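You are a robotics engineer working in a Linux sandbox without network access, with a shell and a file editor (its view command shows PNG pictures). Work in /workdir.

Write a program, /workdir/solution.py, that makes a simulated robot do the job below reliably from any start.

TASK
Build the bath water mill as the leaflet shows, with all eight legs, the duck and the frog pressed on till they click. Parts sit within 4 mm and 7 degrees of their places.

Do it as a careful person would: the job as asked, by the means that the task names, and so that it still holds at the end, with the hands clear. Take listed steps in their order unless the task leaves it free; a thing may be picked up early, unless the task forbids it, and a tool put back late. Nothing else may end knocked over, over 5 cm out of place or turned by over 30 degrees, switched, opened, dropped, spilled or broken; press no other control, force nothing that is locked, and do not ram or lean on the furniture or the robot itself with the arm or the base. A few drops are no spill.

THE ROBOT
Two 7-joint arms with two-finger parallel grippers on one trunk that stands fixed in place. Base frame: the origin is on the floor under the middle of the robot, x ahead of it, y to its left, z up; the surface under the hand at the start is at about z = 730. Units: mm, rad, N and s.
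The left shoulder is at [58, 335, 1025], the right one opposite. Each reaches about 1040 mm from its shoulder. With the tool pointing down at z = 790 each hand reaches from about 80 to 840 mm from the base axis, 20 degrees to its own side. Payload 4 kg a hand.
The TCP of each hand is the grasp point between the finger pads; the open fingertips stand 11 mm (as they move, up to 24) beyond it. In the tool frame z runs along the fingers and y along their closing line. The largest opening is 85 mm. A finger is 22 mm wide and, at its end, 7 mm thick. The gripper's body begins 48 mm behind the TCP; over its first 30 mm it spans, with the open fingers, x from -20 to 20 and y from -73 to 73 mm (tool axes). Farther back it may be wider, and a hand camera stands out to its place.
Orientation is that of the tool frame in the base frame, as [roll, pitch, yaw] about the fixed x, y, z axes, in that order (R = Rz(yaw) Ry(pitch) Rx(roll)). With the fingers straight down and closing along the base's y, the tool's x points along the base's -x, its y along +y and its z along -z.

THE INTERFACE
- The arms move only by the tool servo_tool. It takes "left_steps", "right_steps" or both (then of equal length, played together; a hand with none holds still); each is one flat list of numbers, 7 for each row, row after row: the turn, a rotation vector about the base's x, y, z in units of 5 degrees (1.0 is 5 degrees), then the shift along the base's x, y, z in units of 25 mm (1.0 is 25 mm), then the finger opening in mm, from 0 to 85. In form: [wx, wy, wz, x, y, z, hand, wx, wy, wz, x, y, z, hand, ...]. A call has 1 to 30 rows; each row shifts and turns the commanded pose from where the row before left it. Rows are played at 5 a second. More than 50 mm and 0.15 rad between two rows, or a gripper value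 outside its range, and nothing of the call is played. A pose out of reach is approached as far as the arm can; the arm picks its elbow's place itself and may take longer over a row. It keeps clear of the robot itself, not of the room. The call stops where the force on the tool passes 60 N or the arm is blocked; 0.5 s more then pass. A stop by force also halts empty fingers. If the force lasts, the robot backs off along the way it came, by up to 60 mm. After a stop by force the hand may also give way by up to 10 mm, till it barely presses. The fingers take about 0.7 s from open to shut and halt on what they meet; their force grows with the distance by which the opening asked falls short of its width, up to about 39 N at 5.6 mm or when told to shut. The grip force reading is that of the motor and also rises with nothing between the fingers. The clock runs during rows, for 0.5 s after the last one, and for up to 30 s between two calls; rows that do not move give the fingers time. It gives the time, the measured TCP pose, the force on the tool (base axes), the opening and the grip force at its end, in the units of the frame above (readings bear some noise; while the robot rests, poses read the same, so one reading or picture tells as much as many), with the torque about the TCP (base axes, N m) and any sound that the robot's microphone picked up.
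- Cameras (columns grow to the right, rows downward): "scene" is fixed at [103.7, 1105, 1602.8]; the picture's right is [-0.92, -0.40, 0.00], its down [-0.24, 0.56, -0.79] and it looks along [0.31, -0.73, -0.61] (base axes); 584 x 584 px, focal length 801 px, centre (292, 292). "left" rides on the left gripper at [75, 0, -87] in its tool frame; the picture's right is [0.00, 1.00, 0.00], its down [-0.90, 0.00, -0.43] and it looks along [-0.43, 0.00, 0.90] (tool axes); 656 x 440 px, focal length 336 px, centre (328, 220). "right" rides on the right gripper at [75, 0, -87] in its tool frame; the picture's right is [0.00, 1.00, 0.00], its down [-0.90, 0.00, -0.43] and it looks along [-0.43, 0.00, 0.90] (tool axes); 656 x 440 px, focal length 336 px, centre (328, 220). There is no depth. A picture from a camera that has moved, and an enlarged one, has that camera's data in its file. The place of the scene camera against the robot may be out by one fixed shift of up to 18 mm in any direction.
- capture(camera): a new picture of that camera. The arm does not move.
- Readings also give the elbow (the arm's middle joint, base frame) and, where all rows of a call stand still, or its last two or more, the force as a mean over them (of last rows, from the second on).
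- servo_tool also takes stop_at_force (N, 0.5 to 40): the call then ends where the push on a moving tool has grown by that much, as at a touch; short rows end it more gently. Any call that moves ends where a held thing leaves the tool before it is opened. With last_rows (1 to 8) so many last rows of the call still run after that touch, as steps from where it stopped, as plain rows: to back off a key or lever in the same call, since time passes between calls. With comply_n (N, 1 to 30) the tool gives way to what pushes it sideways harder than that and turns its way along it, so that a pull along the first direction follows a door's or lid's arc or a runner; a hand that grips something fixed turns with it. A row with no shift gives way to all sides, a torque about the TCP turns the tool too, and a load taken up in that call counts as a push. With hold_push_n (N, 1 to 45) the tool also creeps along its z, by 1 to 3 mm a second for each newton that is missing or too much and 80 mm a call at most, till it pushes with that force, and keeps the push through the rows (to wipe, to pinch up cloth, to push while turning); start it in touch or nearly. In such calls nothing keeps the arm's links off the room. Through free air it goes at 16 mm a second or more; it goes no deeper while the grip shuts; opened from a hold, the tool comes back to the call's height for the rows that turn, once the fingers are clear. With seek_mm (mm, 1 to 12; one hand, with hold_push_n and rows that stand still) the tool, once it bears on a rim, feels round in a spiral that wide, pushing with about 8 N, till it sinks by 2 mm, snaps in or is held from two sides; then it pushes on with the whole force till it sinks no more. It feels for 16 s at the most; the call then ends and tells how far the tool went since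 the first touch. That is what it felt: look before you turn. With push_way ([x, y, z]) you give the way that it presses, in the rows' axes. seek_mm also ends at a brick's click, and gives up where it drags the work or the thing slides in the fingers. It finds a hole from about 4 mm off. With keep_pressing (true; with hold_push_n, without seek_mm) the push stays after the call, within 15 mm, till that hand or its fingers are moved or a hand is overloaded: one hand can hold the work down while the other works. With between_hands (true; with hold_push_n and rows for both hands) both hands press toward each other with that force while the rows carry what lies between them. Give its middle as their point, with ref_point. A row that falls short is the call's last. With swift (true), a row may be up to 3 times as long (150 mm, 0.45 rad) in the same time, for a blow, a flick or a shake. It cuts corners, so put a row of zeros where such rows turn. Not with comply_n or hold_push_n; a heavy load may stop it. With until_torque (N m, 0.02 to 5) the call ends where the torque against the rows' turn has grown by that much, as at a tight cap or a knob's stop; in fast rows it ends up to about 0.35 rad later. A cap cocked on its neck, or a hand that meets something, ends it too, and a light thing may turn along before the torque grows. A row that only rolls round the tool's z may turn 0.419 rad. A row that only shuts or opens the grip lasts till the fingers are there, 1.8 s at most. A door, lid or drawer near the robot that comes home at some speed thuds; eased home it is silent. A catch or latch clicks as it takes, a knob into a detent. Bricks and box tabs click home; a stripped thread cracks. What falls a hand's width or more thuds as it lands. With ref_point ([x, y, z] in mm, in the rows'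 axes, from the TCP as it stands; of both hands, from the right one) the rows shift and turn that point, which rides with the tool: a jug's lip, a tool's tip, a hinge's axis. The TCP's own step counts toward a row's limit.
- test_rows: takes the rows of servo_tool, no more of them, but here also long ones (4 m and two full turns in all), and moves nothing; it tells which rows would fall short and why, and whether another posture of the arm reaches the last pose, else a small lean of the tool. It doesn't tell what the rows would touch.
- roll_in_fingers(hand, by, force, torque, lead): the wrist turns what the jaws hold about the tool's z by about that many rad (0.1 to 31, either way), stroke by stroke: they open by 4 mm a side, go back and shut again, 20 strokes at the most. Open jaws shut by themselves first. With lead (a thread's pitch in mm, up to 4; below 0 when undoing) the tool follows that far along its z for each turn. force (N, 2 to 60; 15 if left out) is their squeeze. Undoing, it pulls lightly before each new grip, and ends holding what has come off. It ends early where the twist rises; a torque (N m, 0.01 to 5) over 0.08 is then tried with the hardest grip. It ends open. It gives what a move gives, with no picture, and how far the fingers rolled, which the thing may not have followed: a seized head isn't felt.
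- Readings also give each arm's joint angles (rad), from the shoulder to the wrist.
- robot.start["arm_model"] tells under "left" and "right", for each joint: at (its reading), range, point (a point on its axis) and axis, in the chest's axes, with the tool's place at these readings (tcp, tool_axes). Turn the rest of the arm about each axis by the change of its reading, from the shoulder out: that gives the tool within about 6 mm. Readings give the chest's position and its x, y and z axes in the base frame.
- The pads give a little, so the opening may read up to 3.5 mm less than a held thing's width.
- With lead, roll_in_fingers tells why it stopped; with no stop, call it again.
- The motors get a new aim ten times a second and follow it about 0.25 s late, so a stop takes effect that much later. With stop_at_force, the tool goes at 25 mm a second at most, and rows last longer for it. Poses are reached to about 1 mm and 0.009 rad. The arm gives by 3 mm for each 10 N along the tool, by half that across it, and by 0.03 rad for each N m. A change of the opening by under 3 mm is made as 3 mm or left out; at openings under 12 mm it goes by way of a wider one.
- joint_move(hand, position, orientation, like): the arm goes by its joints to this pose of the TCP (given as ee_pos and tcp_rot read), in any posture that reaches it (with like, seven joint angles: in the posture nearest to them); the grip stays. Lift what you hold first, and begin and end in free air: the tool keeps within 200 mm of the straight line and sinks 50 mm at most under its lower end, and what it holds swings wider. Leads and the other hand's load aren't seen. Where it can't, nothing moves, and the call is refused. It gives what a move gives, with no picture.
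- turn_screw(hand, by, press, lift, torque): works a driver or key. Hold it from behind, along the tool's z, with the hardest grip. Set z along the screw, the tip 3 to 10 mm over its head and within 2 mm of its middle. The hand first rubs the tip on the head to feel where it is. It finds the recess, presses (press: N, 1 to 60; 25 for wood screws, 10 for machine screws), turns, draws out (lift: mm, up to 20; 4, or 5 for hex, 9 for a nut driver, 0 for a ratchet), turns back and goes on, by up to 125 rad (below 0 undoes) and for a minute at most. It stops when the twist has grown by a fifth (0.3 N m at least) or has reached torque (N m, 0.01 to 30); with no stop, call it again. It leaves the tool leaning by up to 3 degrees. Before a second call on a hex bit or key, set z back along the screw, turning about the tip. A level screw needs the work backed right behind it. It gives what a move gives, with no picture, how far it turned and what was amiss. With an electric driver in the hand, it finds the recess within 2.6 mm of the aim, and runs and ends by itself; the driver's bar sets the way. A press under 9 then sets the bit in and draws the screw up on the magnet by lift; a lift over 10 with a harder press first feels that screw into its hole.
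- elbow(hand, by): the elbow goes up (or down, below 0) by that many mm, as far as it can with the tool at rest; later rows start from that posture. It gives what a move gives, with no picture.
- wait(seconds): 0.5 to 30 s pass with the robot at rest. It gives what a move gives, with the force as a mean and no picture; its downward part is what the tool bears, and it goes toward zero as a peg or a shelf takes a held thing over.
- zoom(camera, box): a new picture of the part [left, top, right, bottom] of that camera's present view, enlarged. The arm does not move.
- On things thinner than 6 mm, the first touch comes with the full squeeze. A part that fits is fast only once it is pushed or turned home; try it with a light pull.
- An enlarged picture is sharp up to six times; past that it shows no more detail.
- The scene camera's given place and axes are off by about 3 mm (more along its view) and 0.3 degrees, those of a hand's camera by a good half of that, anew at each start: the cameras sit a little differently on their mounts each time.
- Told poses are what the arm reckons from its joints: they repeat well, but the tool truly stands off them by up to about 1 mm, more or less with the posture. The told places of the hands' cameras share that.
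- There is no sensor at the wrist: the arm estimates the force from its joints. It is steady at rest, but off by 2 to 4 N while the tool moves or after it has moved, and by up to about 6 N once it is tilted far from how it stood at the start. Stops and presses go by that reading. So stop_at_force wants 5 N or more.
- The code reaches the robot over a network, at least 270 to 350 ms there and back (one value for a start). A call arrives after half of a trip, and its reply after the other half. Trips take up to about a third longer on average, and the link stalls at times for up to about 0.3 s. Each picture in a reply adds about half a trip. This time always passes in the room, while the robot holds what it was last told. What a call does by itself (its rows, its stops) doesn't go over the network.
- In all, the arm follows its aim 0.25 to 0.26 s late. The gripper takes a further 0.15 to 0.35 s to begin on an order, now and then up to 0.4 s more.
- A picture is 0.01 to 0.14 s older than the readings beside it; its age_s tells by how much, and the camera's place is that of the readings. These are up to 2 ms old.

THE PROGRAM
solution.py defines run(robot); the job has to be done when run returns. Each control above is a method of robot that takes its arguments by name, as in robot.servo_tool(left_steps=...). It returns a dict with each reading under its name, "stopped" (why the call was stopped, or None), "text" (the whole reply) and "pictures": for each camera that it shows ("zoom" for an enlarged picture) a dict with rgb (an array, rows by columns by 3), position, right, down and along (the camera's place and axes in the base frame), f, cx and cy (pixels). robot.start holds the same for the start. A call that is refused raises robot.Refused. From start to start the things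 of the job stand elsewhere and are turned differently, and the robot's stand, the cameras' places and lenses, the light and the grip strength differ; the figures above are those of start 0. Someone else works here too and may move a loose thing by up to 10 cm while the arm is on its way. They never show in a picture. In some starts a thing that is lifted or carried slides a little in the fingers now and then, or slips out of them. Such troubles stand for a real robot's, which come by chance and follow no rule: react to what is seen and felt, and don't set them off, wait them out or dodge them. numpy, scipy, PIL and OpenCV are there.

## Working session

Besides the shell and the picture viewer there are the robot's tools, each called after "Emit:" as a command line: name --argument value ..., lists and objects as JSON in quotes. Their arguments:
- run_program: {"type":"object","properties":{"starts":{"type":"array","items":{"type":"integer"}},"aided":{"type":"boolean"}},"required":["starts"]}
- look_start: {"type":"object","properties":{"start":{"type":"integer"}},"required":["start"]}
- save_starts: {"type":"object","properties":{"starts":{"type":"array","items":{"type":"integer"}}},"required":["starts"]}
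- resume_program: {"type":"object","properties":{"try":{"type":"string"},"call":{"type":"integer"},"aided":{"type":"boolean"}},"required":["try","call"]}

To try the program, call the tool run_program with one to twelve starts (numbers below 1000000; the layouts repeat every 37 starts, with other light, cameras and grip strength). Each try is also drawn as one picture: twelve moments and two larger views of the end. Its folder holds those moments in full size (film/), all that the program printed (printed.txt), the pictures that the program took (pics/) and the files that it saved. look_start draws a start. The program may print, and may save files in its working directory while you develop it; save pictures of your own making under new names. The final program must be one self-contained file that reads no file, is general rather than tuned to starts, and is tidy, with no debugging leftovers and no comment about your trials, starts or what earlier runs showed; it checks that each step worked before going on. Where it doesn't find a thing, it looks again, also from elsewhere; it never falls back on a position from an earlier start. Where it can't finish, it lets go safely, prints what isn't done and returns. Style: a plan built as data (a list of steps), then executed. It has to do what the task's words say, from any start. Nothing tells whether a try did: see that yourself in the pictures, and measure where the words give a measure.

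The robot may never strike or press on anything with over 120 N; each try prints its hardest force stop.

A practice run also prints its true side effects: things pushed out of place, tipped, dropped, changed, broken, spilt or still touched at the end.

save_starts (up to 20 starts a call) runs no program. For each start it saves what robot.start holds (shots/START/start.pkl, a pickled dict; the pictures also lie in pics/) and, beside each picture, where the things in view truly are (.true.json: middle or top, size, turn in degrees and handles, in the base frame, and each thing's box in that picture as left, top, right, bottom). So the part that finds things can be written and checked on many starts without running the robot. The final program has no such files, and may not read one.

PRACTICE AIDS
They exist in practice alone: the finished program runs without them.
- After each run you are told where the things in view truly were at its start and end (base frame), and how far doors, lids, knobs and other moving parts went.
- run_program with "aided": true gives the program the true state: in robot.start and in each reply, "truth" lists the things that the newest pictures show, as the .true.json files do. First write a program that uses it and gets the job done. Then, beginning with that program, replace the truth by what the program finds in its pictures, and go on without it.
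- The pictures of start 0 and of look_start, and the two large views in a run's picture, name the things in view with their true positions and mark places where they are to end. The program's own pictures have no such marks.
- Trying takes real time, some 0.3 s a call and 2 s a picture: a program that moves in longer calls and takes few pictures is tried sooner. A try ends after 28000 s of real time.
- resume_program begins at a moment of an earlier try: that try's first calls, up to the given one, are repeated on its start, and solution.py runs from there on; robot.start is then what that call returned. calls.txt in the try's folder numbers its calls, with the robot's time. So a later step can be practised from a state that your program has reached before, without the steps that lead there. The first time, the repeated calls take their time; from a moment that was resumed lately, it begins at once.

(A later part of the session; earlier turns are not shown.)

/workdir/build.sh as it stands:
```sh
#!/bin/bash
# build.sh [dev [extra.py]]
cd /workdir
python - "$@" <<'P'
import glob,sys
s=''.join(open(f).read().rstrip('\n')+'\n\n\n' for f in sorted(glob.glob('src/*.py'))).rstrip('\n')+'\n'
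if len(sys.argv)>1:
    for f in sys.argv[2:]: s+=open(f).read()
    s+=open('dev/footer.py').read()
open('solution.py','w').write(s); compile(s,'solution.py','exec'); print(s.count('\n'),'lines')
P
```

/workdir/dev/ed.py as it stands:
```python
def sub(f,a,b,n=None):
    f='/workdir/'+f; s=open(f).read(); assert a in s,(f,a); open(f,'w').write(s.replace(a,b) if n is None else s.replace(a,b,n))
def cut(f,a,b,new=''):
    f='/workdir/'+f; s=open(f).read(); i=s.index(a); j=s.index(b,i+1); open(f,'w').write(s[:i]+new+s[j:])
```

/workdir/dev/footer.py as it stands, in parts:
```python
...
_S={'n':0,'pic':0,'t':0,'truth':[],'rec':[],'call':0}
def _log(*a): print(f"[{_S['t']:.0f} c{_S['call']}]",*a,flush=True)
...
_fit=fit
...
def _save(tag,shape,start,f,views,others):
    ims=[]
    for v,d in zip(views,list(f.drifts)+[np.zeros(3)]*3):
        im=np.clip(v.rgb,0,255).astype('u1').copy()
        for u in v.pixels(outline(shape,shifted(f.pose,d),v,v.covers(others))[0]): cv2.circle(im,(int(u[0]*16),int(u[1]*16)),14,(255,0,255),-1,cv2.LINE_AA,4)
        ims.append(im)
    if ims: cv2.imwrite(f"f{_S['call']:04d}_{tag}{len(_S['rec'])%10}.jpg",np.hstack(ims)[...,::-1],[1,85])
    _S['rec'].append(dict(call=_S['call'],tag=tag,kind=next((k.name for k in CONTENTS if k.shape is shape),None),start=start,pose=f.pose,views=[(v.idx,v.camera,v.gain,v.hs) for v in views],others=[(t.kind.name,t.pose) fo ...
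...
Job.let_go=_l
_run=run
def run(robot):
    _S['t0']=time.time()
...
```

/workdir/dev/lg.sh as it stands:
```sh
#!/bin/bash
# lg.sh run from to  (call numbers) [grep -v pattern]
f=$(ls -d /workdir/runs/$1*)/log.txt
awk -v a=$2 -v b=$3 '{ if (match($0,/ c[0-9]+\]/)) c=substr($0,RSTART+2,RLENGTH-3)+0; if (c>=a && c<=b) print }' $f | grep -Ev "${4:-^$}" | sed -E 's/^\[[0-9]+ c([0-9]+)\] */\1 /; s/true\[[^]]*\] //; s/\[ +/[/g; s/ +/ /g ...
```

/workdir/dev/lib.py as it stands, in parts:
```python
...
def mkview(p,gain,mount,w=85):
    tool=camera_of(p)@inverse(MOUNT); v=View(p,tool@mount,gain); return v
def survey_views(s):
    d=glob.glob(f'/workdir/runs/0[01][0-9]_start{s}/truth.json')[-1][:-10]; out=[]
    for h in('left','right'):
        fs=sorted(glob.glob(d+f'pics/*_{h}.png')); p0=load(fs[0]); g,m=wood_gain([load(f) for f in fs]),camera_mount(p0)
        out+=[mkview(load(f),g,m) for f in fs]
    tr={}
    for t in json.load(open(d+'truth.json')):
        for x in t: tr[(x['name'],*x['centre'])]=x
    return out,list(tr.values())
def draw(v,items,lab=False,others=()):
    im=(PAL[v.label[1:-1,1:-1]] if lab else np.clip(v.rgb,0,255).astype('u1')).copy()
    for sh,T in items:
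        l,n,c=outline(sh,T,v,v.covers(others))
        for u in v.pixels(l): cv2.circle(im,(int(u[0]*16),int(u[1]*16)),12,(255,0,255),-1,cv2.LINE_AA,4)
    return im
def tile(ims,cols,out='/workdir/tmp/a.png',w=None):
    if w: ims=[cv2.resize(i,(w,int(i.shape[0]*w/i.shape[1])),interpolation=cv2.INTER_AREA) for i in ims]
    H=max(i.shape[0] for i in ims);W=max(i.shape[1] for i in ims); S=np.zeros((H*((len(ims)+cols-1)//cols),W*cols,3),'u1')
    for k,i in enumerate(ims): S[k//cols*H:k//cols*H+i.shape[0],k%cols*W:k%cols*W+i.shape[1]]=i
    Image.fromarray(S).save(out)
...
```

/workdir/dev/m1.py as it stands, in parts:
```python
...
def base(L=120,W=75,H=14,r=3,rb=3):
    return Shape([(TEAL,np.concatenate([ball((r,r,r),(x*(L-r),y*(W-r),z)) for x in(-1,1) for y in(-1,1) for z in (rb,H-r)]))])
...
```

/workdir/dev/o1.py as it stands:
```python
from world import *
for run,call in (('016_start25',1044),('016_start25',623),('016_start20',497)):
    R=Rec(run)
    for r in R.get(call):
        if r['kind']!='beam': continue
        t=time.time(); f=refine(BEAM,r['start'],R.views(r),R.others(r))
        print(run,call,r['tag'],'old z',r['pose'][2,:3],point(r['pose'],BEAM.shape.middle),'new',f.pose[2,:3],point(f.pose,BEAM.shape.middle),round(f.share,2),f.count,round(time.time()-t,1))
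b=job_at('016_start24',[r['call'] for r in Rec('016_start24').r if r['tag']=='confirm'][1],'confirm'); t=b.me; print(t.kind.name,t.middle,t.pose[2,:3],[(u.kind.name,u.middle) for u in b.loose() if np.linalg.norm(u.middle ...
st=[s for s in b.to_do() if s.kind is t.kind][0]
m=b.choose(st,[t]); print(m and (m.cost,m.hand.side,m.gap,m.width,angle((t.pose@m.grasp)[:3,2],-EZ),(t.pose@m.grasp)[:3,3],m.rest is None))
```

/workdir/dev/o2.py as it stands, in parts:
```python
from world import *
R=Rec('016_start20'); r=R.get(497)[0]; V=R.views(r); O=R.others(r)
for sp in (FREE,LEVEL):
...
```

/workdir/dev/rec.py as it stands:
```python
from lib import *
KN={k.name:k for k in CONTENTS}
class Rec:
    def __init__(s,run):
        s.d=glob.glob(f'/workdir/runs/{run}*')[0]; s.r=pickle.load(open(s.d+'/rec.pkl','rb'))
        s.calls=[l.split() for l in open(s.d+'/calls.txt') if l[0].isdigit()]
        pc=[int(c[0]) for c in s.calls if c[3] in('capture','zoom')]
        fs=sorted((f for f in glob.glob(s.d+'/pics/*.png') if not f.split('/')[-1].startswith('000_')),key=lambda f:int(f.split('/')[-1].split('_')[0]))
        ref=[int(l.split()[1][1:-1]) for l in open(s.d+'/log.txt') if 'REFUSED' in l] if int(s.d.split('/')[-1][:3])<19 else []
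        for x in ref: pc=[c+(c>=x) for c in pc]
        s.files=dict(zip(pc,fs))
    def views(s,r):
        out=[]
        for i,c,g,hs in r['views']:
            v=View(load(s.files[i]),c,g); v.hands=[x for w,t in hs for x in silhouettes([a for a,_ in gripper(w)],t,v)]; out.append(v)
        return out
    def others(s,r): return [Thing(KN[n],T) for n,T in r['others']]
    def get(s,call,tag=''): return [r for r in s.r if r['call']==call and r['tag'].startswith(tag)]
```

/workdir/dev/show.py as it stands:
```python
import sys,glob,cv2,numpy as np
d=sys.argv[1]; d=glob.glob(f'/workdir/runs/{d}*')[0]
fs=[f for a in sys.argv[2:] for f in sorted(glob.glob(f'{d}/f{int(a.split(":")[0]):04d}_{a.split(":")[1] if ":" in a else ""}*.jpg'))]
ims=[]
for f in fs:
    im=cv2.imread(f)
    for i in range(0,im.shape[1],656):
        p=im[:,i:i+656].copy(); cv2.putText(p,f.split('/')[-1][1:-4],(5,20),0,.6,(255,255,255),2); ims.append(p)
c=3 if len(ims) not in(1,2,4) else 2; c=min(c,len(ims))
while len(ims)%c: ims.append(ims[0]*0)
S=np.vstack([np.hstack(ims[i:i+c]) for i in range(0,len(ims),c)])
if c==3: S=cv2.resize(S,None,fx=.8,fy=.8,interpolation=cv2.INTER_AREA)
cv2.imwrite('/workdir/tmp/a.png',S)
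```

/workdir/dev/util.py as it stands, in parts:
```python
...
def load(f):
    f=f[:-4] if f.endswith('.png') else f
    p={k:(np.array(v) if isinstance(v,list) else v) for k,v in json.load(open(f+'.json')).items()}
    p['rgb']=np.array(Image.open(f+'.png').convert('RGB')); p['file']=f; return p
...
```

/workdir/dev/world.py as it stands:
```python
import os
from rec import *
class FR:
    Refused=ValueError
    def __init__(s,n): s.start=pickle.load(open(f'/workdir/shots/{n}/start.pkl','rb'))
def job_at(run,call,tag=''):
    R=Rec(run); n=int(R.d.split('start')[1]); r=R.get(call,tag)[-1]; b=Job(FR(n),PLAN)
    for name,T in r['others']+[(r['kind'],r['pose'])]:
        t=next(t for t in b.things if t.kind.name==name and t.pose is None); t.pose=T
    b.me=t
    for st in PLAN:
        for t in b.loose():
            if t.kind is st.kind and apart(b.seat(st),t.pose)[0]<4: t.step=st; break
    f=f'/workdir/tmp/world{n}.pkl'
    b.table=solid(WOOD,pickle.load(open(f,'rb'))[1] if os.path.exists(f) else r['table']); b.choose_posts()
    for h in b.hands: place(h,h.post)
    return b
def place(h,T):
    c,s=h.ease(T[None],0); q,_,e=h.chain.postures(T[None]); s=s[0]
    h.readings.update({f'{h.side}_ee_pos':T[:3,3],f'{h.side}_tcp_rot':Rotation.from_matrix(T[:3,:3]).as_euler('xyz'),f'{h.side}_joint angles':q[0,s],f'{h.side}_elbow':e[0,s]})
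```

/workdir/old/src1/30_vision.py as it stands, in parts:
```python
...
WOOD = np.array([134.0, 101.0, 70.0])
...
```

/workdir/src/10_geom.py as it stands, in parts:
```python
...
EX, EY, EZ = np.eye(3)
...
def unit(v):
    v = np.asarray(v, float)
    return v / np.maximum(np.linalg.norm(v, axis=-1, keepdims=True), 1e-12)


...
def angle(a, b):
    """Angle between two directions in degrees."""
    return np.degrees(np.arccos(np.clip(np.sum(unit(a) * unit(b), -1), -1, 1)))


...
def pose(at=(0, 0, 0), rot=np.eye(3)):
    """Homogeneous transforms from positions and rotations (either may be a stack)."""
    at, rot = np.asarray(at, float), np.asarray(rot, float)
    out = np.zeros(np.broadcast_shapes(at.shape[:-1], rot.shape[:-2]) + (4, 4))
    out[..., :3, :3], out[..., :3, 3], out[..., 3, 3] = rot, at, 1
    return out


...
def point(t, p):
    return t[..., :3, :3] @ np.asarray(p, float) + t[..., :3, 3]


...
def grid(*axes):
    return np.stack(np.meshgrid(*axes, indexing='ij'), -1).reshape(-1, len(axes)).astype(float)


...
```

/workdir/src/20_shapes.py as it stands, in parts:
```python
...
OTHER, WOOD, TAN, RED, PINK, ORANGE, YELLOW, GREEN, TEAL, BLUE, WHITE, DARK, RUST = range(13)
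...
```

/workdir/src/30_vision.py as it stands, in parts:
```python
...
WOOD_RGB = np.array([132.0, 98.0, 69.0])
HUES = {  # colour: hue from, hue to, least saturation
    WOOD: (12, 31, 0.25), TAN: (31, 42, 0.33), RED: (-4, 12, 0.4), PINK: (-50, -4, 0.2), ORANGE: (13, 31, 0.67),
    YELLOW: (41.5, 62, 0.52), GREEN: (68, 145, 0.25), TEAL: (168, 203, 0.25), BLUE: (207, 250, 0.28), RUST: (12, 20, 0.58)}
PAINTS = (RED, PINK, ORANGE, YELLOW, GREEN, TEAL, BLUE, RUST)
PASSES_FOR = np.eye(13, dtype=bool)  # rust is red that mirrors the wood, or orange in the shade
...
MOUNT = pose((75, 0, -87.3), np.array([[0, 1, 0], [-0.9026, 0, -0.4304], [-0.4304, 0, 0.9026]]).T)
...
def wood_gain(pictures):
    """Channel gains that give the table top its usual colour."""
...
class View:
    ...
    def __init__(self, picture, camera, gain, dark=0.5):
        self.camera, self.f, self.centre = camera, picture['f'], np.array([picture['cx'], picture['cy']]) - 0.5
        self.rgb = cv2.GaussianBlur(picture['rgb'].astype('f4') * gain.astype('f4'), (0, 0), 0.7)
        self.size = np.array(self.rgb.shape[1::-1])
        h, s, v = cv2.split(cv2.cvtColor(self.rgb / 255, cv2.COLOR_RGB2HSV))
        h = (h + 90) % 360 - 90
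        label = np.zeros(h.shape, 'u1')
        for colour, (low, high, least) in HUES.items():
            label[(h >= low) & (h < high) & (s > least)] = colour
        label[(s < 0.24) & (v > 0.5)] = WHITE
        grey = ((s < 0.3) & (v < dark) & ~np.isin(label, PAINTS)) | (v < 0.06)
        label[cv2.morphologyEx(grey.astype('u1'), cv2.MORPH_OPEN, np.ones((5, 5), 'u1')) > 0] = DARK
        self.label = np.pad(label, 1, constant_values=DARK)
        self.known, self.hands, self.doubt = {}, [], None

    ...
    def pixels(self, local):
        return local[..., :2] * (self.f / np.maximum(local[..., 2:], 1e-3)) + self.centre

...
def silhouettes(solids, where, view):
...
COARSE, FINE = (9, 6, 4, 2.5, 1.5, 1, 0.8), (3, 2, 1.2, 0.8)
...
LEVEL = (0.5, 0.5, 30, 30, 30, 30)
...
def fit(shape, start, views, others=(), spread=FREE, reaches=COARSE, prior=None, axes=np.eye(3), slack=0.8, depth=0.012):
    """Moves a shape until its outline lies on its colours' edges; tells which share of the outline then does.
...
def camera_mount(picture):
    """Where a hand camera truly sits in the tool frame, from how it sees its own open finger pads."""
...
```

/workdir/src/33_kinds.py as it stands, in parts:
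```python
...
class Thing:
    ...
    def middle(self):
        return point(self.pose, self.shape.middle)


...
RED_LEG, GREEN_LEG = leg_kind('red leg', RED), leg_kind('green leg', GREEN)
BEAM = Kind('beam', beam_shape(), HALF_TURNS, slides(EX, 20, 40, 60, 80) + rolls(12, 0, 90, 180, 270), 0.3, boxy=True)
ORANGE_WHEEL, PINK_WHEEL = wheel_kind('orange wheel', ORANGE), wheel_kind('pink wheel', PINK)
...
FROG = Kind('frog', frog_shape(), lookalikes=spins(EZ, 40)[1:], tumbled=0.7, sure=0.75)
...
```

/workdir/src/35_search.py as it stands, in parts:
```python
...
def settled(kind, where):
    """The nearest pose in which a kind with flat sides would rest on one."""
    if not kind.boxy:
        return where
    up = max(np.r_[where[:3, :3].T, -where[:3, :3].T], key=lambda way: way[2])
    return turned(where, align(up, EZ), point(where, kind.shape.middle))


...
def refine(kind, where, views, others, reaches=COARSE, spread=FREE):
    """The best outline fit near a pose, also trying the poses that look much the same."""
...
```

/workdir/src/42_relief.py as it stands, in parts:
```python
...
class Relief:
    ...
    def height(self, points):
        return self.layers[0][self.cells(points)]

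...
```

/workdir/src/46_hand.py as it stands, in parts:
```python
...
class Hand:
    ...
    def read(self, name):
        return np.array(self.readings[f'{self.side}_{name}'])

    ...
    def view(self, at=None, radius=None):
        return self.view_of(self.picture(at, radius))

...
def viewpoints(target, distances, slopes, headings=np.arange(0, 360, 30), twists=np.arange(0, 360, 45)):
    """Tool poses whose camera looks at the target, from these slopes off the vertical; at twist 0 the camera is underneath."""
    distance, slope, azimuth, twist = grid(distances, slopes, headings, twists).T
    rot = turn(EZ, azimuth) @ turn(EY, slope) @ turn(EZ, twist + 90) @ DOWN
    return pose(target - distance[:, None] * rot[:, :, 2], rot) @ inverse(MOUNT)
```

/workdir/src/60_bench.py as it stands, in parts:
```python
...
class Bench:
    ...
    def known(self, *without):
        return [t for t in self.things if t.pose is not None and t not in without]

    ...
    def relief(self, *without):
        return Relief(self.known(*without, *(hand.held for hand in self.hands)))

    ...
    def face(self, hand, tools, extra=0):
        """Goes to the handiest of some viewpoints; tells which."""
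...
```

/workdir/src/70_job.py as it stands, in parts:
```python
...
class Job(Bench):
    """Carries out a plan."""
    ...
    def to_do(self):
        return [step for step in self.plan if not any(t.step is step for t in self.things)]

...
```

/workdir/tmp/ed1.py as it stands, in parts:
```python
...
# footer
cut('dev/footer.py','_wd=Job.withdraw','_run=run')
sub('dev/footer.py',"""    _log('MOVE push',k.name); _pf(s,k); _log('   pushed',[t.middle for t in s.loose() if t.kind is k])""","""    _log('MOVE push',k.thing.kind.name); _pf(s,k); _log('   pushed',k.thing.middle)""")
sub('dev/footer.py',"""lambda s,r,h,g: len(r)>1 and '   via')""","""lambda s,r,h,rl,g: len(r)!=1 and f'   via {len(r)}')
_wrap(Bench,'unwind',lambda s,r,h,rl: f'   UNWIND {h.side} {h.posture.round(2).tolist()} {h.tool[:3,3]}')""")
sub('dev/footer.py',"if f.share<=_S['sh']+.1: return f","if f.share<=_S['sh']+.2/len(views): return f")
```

View /workdir/tmp/a.png

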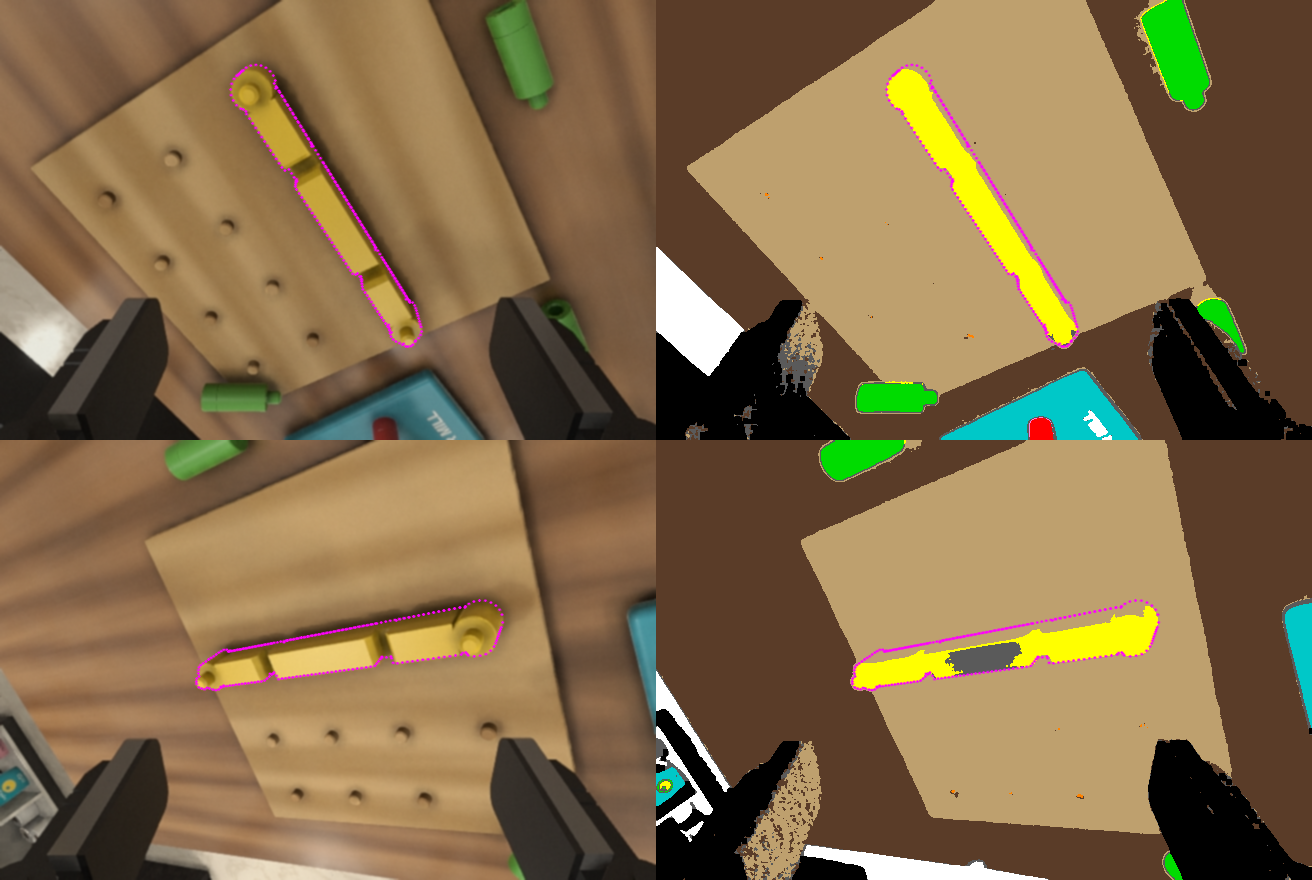

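```bash
cd /workdir/dev && cat > o3.py <<'E'
from world import *
import matplotlib; matplotlib.use('Agg'); import matplotlib.pyplot as P
runs=['016_start20','016_start25','016_start19','016_start21','016_start22','016_start23','016_start26','016_start0','016_start1','016_start3','015_start10','015_start11']
fig,ax=P.subplots(3,4,figsize=(15,9))
for a,run in zip(ax.ravel(),runs):
    R=Rec(run); I=[];Oo=[]
    for r in [r for r in R.r if r['kind']=='beam' and r['tag'].startswith('inspect')][:2]:
        V=R.views(r); O=R.others(r); f=fit(BEAM.shape,settled(BEAM,r['pose']),V,O,LEVEL,FINE)
        for v in V:
            m=np.zeros(v.rgb.shape[:2],'u1')
            for s in silhouettes(BEAM.shape.solids,f.pose,v): cv2.fillConvexPoly(m,v.pixels(s.corners).round().astype('i4'),1)
            hsv=cv2.cvtColor(v.rgb/255,cv2.COLOR_RGB2HSV)
            I.append(hsv[cv2.erode(m,np.ones((5,5)))>0]); Oo.append(hsv[(cv2.dilate(m,np.ones((25,25)))>0)&(cv2.dilate(m,np.ones((5,5)))==0)])
    I=np.concatenate(I)[::5];Oo=np.concatenate(Oo)[::5]
    a.plot(Oo[:,0],Oo[:,1],'k.',ms=1); a.plot(I[:,0],I[:,1],'r.',ms=1); a.set_xlim(25,55); a.set_ylim(.3,1); a.set_title(run); a.plot([41.5,41.5,55],[1,.52,.52],'b'); a.grid()
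P.tight_layout(); P.savefig('../tmp/a.png',dpi=80)
E
python o3.py
```

```text
Traceback (most recent call last):
  File "/workdir/dev/o3.py", line 2, in <module>
    import matplotlib; matplotlib.use('Agg'); import matplotlib.pyplot as P
    ^^^^^^^^^^^^^^^^^
ModuleNotFoundError: No module named 'matplotlib'
```

View /workdir/tmp/a.png

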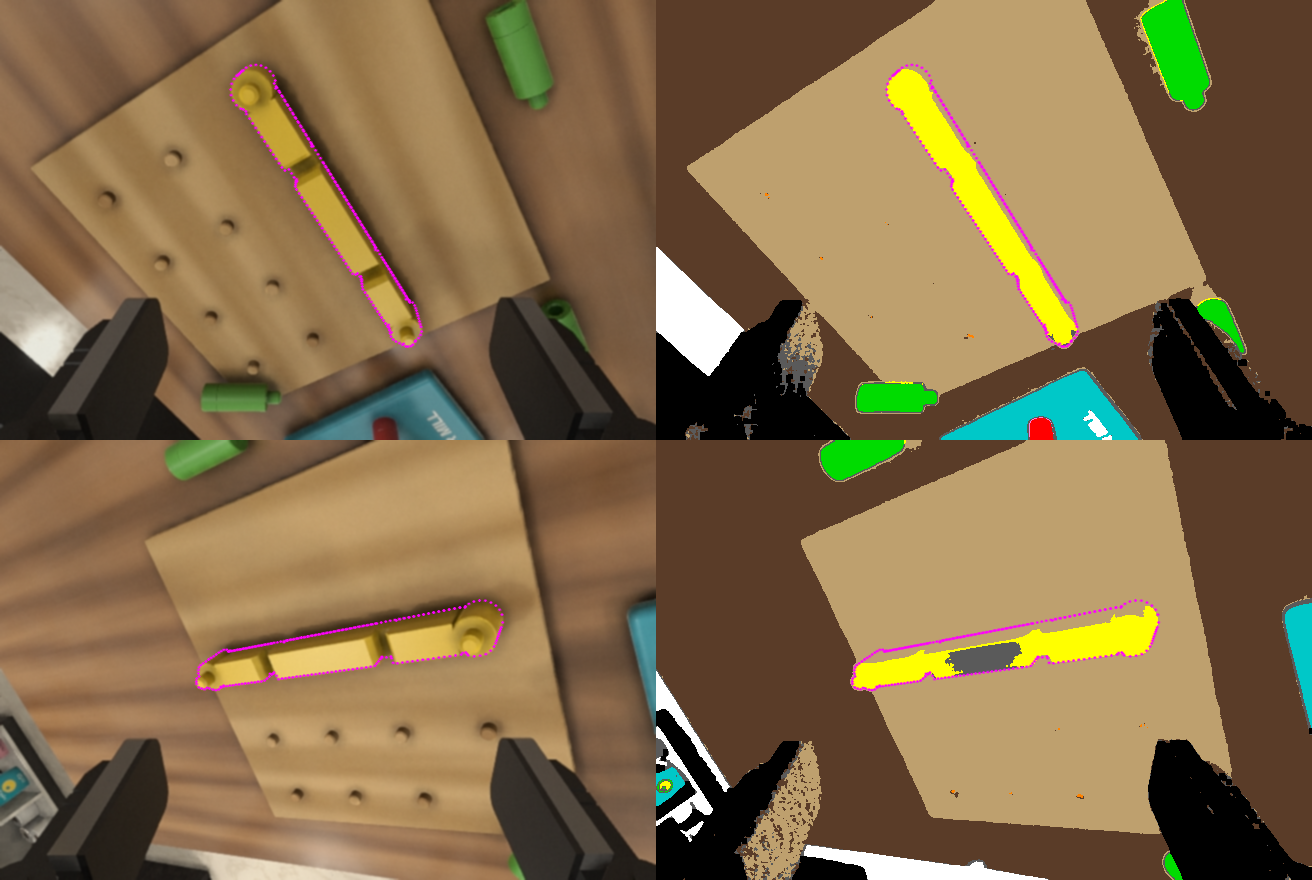

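```bash
cd /workdir/dev && python - <<'E'
s=open('o3.py').read()
s=s.replace("import matplotlib; matplotlib.use('Agg'); import matplotlib.pyplot as P\n","").replace("fig,ax=P.subplots(3,4,figsize=(15,9))\nfor a,run in zip(ax.ravel(),runs):","ims=[]\nfor run in runs:")
s=s[:s.index("    a.plot(Oo")]+'''    im=np.full((210,300,3),255,'u1'); xy=lambda h,s:(np.clip((np.array(h)-25)*10,0,299).astype(int),np.clip((1-np.array(s))*300,0,209).astype(int))
    for h in range(25,55,5): im[:,xy(h,0)[0]]=200
    for q in np.arange(.3,1,.1): im[xy(0,q)[1]]=200
    for D,c in((Oo,(0,0,0)),(I,(255,0,0))): x,y=xy(D[:,0],D[:,1]); im[y,x]=c
    cv2.polylines(im,[np.c_[xy([41.5,41.5,55],[1,.52,.52])].astype('i4')],False,(0,0,255)); cv2.putText(im,run[4:],(3,15),0,.5,(0,120,0)); ims.append(im)
tile(ims,4)
'''
open('o3.py','w').write(s)
E
python o3.py
```

```text
Traceback (most recent call last):
  File "/workdir/dev/o3.py", line 13, in <module>
    I=np.concatenate(I)[::5];Oo=np.concatenate(Oo)[::5]
      ~~~~~~~~~~~~~~^^^
ValueError: need at least one array to concatenate
```

View /workdir/tmp/a.png

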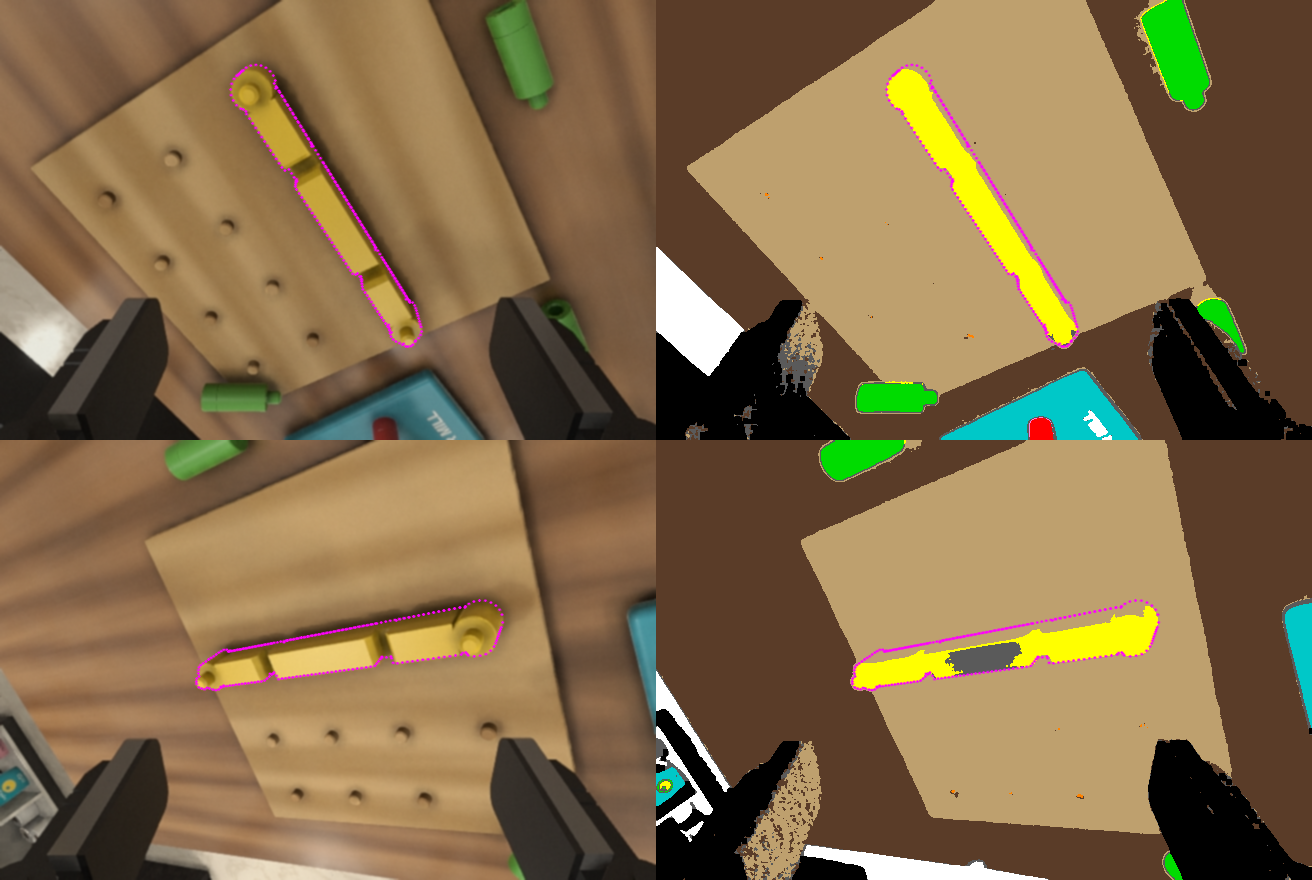

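```bash
cd /workdir/dev && sed -i "s|s.d=glob.glob(f'/workdir/runs/{run}\*')\[0\]|s.d=sorted(glob.glob(f'/workdir/runs/{run}*'),key=len)[0]|" rec.py && sed -i "s|d=glob.glob(f'/workdir/runs/{d}\*')\[0\]|d=sorted(glob.glob(f'/workdir/runs/{d}*'),key=len)[0]|" show.py && sed -i 's|f=$(ls -d /workdir/runs/$1\*)/log.txt|f=$(ls -d /workdir/runs/$1* \| head -1)/log.txt|' lg.sh && python o3.py && echo ok
```

```text
ok
```

View /workdir/tmp/a.png

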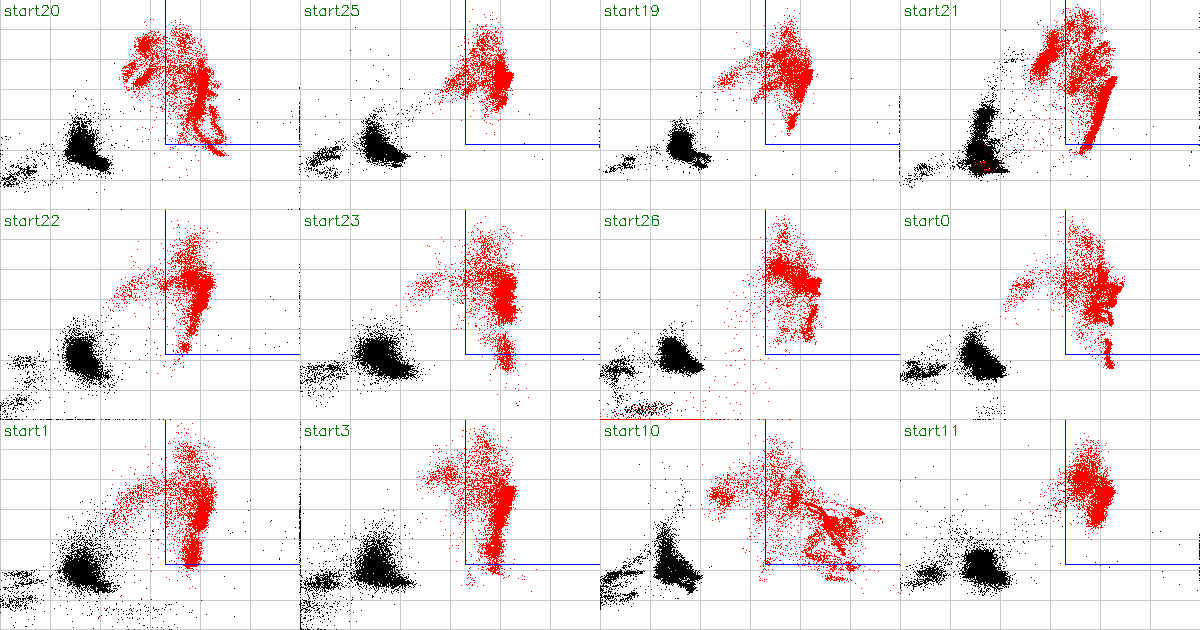

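```bash
cd /workdir && python - <<'E'
import sys; sys.path.insert(0,'dev')
from ed import *
cut('src/30_vision.py','HUES = {','PAINTS =','''HUES = [  # colour, hue from, hue to, least saturation
    (WOOD, 12, 31, 0.25), (TAN, 31, 42, 0.33), (RED, -4, 12, 0.4), (PINK, -50, -4, 0.2), (ORANGE, 13, 31, 0.67),
    (YELLOW, 37, 62, 0.67), (YELLOW, 41.5, 62, 0.52), (YELLOW, 43, 55, 0.43), (GREEN, 68, 145, 0.25),
    (TEAL, 168, 203, 0.25), (BLUE, 207, 250, 0.28), (RUST, 12, 20, 0.58)]
''')
sub('src/30_vision.py','for colour, (low, high, least) in HUES.items():','for colour, low, high, least in HUES:')
E
cd dev; python o1.py | head -3; cat > o4.py <<'E'
from world import *
import multiprocessing as mp
def job(run):
    R=Rec(run); out=[]
    for r in [r for r in R.r if r['kind'] in('beam','duck') and r['tag'].startswith('inspect')]:
        k=KN[r['kind']]; f=refine(k,r['start'],R.views(r),R.others(r))
        out.append(f"{k.name[0]} {f.share:.2f} {angle(r['pose'][:3,2],EZ):.0f}>{angle(f.pose[:3,2],EZ):.0f} d{np.linalg.norm(point(f.pose,k.shape.middle)-point(r['pose'],k.shape.middle)):.1f}")
    return run[4:]+' '+' | '.join(out[:7])
runs=['016_start20','016_start25','016_start19','016_start21','016_start22','016_start23','016_start26','016_start0','016_start1','016_start3','015_start10','015_start11']
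for r in runs: print(job(r))
E
python o4.py
```

```text
016_start25 1044 inspectbea old z [ 0.02 -0.71  0.7 ] [405.46 504.55 753.41] new [ 0.01 -1.    0.  ] [405.98 502.6  739.51] 0.81 520 0.9
016_start25 623 inspectbea old z [ 0.02 -0.4   0.91] [411.17 499.7  748.98] new [ 0.02 -1.    0.  ] [405.52 502.78 739.41] 0.85 512 1.0
016_start20 497 inspectbea old z [ 0.01 -0.22  0.98] [509.12 319.42 754.6 ] new [-0.  0.  1.] [510.4  319.41 755.66] 0.87 486 0.9
start20 b 0.72 3>1 d0.2 | b 0.84 23>1 d5.2 | b 0.86 29>0 d10.8 | b 0.81 14>0 d1.8 | b 0.87 13>0 d1.7
start25 b 0.86 10>0 d0.6 | b 0.85 2>0 d0.1 | b 0.87 0>0 d0.1 | b 0.07 0>0 d0.1 | b -0.02 0>0 d0.1 | b 0.00 0>0 d0.0 | b 0.85 24>90 d11.5
start19 b 0.87 1>1 d0.0 | b 0.81 2>0 d1.7 | b 0.76 2>1 d0.4 | d 0.94 84>84 d0.1 | d 0.94 1>0 d0.1
start21 b 0.90 1>1 d0.0 | b 0.85 21>1 d12.6 | b 0.77 1>0 d0.3 | b 0.79 0>0 d0.2 | d 0.96 84>84 d0.0 | d 0.94 84>84 d0.1 | d 0.94 84>85 d0.1
start22 b 0.85 2>0 d2.4 | b 0.86 2>0 d1.4 | b 0.88 1>1 d0.1 | d 0.95 0>0 d0.3
start23 b 0.83 2>0 d0.4 | b 0.87 2>1 d0.3 | b 0.83 2>0 d0.1 | d 0.96 0>0 d0.1
start26 b 0.86 5>180 d18.6 | b 0.83 1>1 d0.2 | b 0.79 7>0 d6.4 | d 0.92 84>84 d0.2 | d 0.95 1>1 d0.0
start0 b 0.72 1>180 d11.7 | b 0.81 1>1 d0.1 | b 0.86 1>0 d0.3 | d 0.90 105>105 d0.3 | d 0.94 1>1 d0.1
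start1 b 0.84 14>0 d1.5 | b 0.82 1>180 d9.3 | b 0.77 0>0 d0.1 | d 0.96 0>0 d0.1
start3 b 0.83 1>0 d0.1 | b 0.86 1>0 d0.8 | b 0.86 1>1 d0.1 | b 0.91 3>0 d0.2 | d 0.96 85>85 d0.0 | d 0.97 0>1 d0.0 | d 0.93 85>84 d0.1
start10 b 0.65 8>9 d2.0 | b 0.79 1>0 d0.2 | b 0.87 2>0 d0.3 | d 0.96 84>85 d0.1 | d 0.95 0>0 d0.1 | d 0.95 1>1 d0.0
start11 b 0.87 2>1 d0.2 | b 0.82 0>0 d0.1 | b 0.88 1>0 d0.1 | d 0.92 84>84 d0.2 | d 0.94 1>0 d0.1
```

```bash
cd /workdir && sed -i 's/rolls(12, 0, 90, 180, 270)/rolls(12, 0, 90, -90)/' src/33_kinds.py && cd dev && python o4.py | cut -c1-130
```

```text
start20 b 0.72 3>1 d0.2 | b 0.84 23>1 d5.2 | b 0.86 29>0 d10.8 | b 0.81 14>0 d1.8 | b 0.87 13>0 d1.7
start25 b 0.86 10>0 d0.6 | b 0.85 2>0 d0.1 | b 0.87 0>0 d0.1 | b 0.07 0>0 d0.1 | b -0.02 0>0 d0.1 | b 0.00 0>0 d0.0 | b 0.85 24>90
start19 b 0.87 1>1 d0.0 | b 0.81 2>0 d1.7 | b 0.76 2>1 d0.4 | d 0.94 84>84 d0.1 | d 0.94 1>0 d0.1
start21 b 0.90 1>1 d0.0 | b 0.85 21>1 d12.6 | b 0.77 1>0 d0.3 | b 0.79 0>0 d0.2 | d 0.96 84>84 d0.0 | d 0.94 84>84 d0.1 | d 0.94 8
start22 b 0.85 2>0 d2.4 | b 0.86 2>0 d1.4 | b 0.88 1>1 d0.1 | d 0.95 0>0 d0.3
start23 b 0.83 2>0 d0.4 | b 0.87 2>1 d0.3 | b 0.83 2>0 d0.1 | d 0.96 0>0 d0.1
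start26 b 0.83 5>6 d1.4 | b 0.83 1>1 d0.2 | b 0.79 7>0 d6.4 | d 0.92 84>84 d0.2 | d 0.95 1>1 d0.0
start0 b 0.79 1>0 d0.1 | b 0.81 1>1 d0.1 | b 0.86 1>0 d0.3 | d 0.90 105>105 d0.3 | d 0.94 1>1 d0.1
start1 b 0.84 14>0 d1.5 | b 0.76 1>0 d1.0 | b 0.77 0>0 d0.1 | d 0.96 0>0 d0.1
start3 b 0.83 1>0 d0.1 | b 0.86 1>0 d0.8 | b 0.86 1>1 d0.1 | b 0.91 3>0 d0.2 | d 0.96 85>85 d0.0 | d 0.97 0>1 d0.0 | d 0.93 85>84 
start10 b 0.65 8>9 d2.0 | b 0.79 1>0 d0.2 | b 0.87 2>0 d0.3 | d 0.96 84>85 d0.1 | d 0.95 0>0 d0.1 | d 0.95 1>1 d0.0
start11 b 0.87 2>1 d0.2 | b 0.82 0>0 d0.1 | b 0.88 1>0 d0.1 | d 0.92 84>84 d0.2 | d 0.94 1>0 d0.1
```

```bash
cd /workdir && cat >> dev/util.py <<'E'
def heading(v): return np.degrees(np.arctan2(v[..., 1], v[..., 0]))
E
python - <<'E'
import sys; sys.path.insert(0,'dev')
from ed import *
sub('dev/footer.py','_run=run\n','''_wd=Job.withdraw
def _w(s):
    if not s.to_do() and _S['truth']:
        t=next(t for t in s.things if t.kind is FROG); h=s.hands[int(t.middle[1]<0)]; views=[]
        with contextlib.suppress(Mishap):
            tools=viewpoints(t.middle,(170,210,260),(15,35,55)); sights=(tools@MOUNT)[:,:3,3]-t.middle
            rays=t.middle+unit(sights)[:,None]*np.arange(25,200,6)[:,None]
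            cost=20*(s.relief(t).height(rays)>rays[...,2]).any(1)+np.linalg.norm(sights,axis=1)/40
            for k in range(3):
                j=s.face(h,tools,cost); views.append(h.view(t.middle,35)); cost=cost+np.interp(angle(sights,sights[j]),(0,34,35),(12,3,0))
            f=_fit(t.shape,t.pose,views,s.known(t),(3,3,30,3,3,3)); _save('frog',t.shape,t.pose,f,views,s.known(t))
            tb=_S['base'][1]['yaw']; hd=lambda T:np.degrees(np.arctan2(T[1,0],T[0,0]))
            _log('TRUTH',f"frog {f.share:.2f} yaw {(hd(f.pose)+90-tb+180)%360-180:.1f} base {(hd(s.base.pose)-tb+180)%360-180:.1f}")
    _wd(s)
Job.withdraw=_w
_run=run
''')
E
cd dev && timeout 550 python t2.py 14 20 24 25 2>&1 | cut -c1-330; cd .. && ./build.sh dev; nproc
```

```text
Traceback (most recent call last):
  File "/workdir/dev/t2.py", line 5, in <module>
    views,truth=survey_views(s); t0=time.time()
                ~~~~~~~~~~~~^^^
  File "/workdir/dev/lib.py", line 9, in survey_views
    d=glob.glob(f'/workdir/runs/0[01][0-9]_start{s}/truth.json')[-1][:-10]; out=[]
      ~~~~~~~~~~~~~~~~~~~~~~~~~~~~~~~~~~~~~~~~~~~~~~~~~~~~~~~~~~^^^^
IndexError: list index out of range
2034 lines
2
```

```bash
cd /workdir && python - <<'E'
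import sys; sys.path.insert(0,'dev')
from ed import *
cut('dev/lib.py','def survey_views','def draw','''def survey_views(s):
    d=sorted(glob.glob(f'/workdir/runs/0[12][3569]_start{s}/rec.pkl'))[-1][:-7]; out=[]
    for h in('left','right'):
        fs=sorted(glob.glob(d+f'pics/0[0-9][0-9]_{h}.png'))[:10]; p0=load(fs[0]); g,m=wood_gain([load(f) for f in fs[1:]]),camera_mount(p0)
        out+=[mkview(load(f),g,m) for f in fs[1:]]
    return out,[]
''')
E
cd dev && timeout 570 python t2.py 14 20 24 25 2>&1 | cut -c1-330
```

```text
14 votes 1.1 all 51.4 edge 330.0 lea:67|bas:92|leg:86|whe:60|dec:75|ora:69|pin:59|bea:75|bea:75|hop:75|hop:65|duc:78|red:89|red:93|red:91|red:70|gre:92|gre:87|gre:81|gre:80|fro:75
20 votes 1.1 all 52.6 edge 282.0 lea:74|bas:95|leg:70|whe:61|dec:76|ora:72|pin:54|bea:78|bea:79|hop:70|hop:71|duc:86|red:92|red:87|red:80|red:72|gre:82|gre:90|gre:85|gre:87|fro:73
24 votes 1.2 all 49.2 edge 330.0 lea:77|bas:93|leg:81|whe:68|dec:84|ora:80|pin:68|bea:81|bea:79|hop:80|hop:74|duc:89|red:88|red:80|red:78|red:78|gre:88|gre:88|gre:83|gre:81|fro:75
25 votes 1.0 all 61.6 edge 386.0 lea:58|bas:84|leg:69|whe:54|dec:74|ora:69|pin:55|bea:62|bea:76|hop:82|hop:71|duc:85|red:87|red:81|red:82|red:74|gre:86|gre:75|gre:77|green leg:NONE|fro:77
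```

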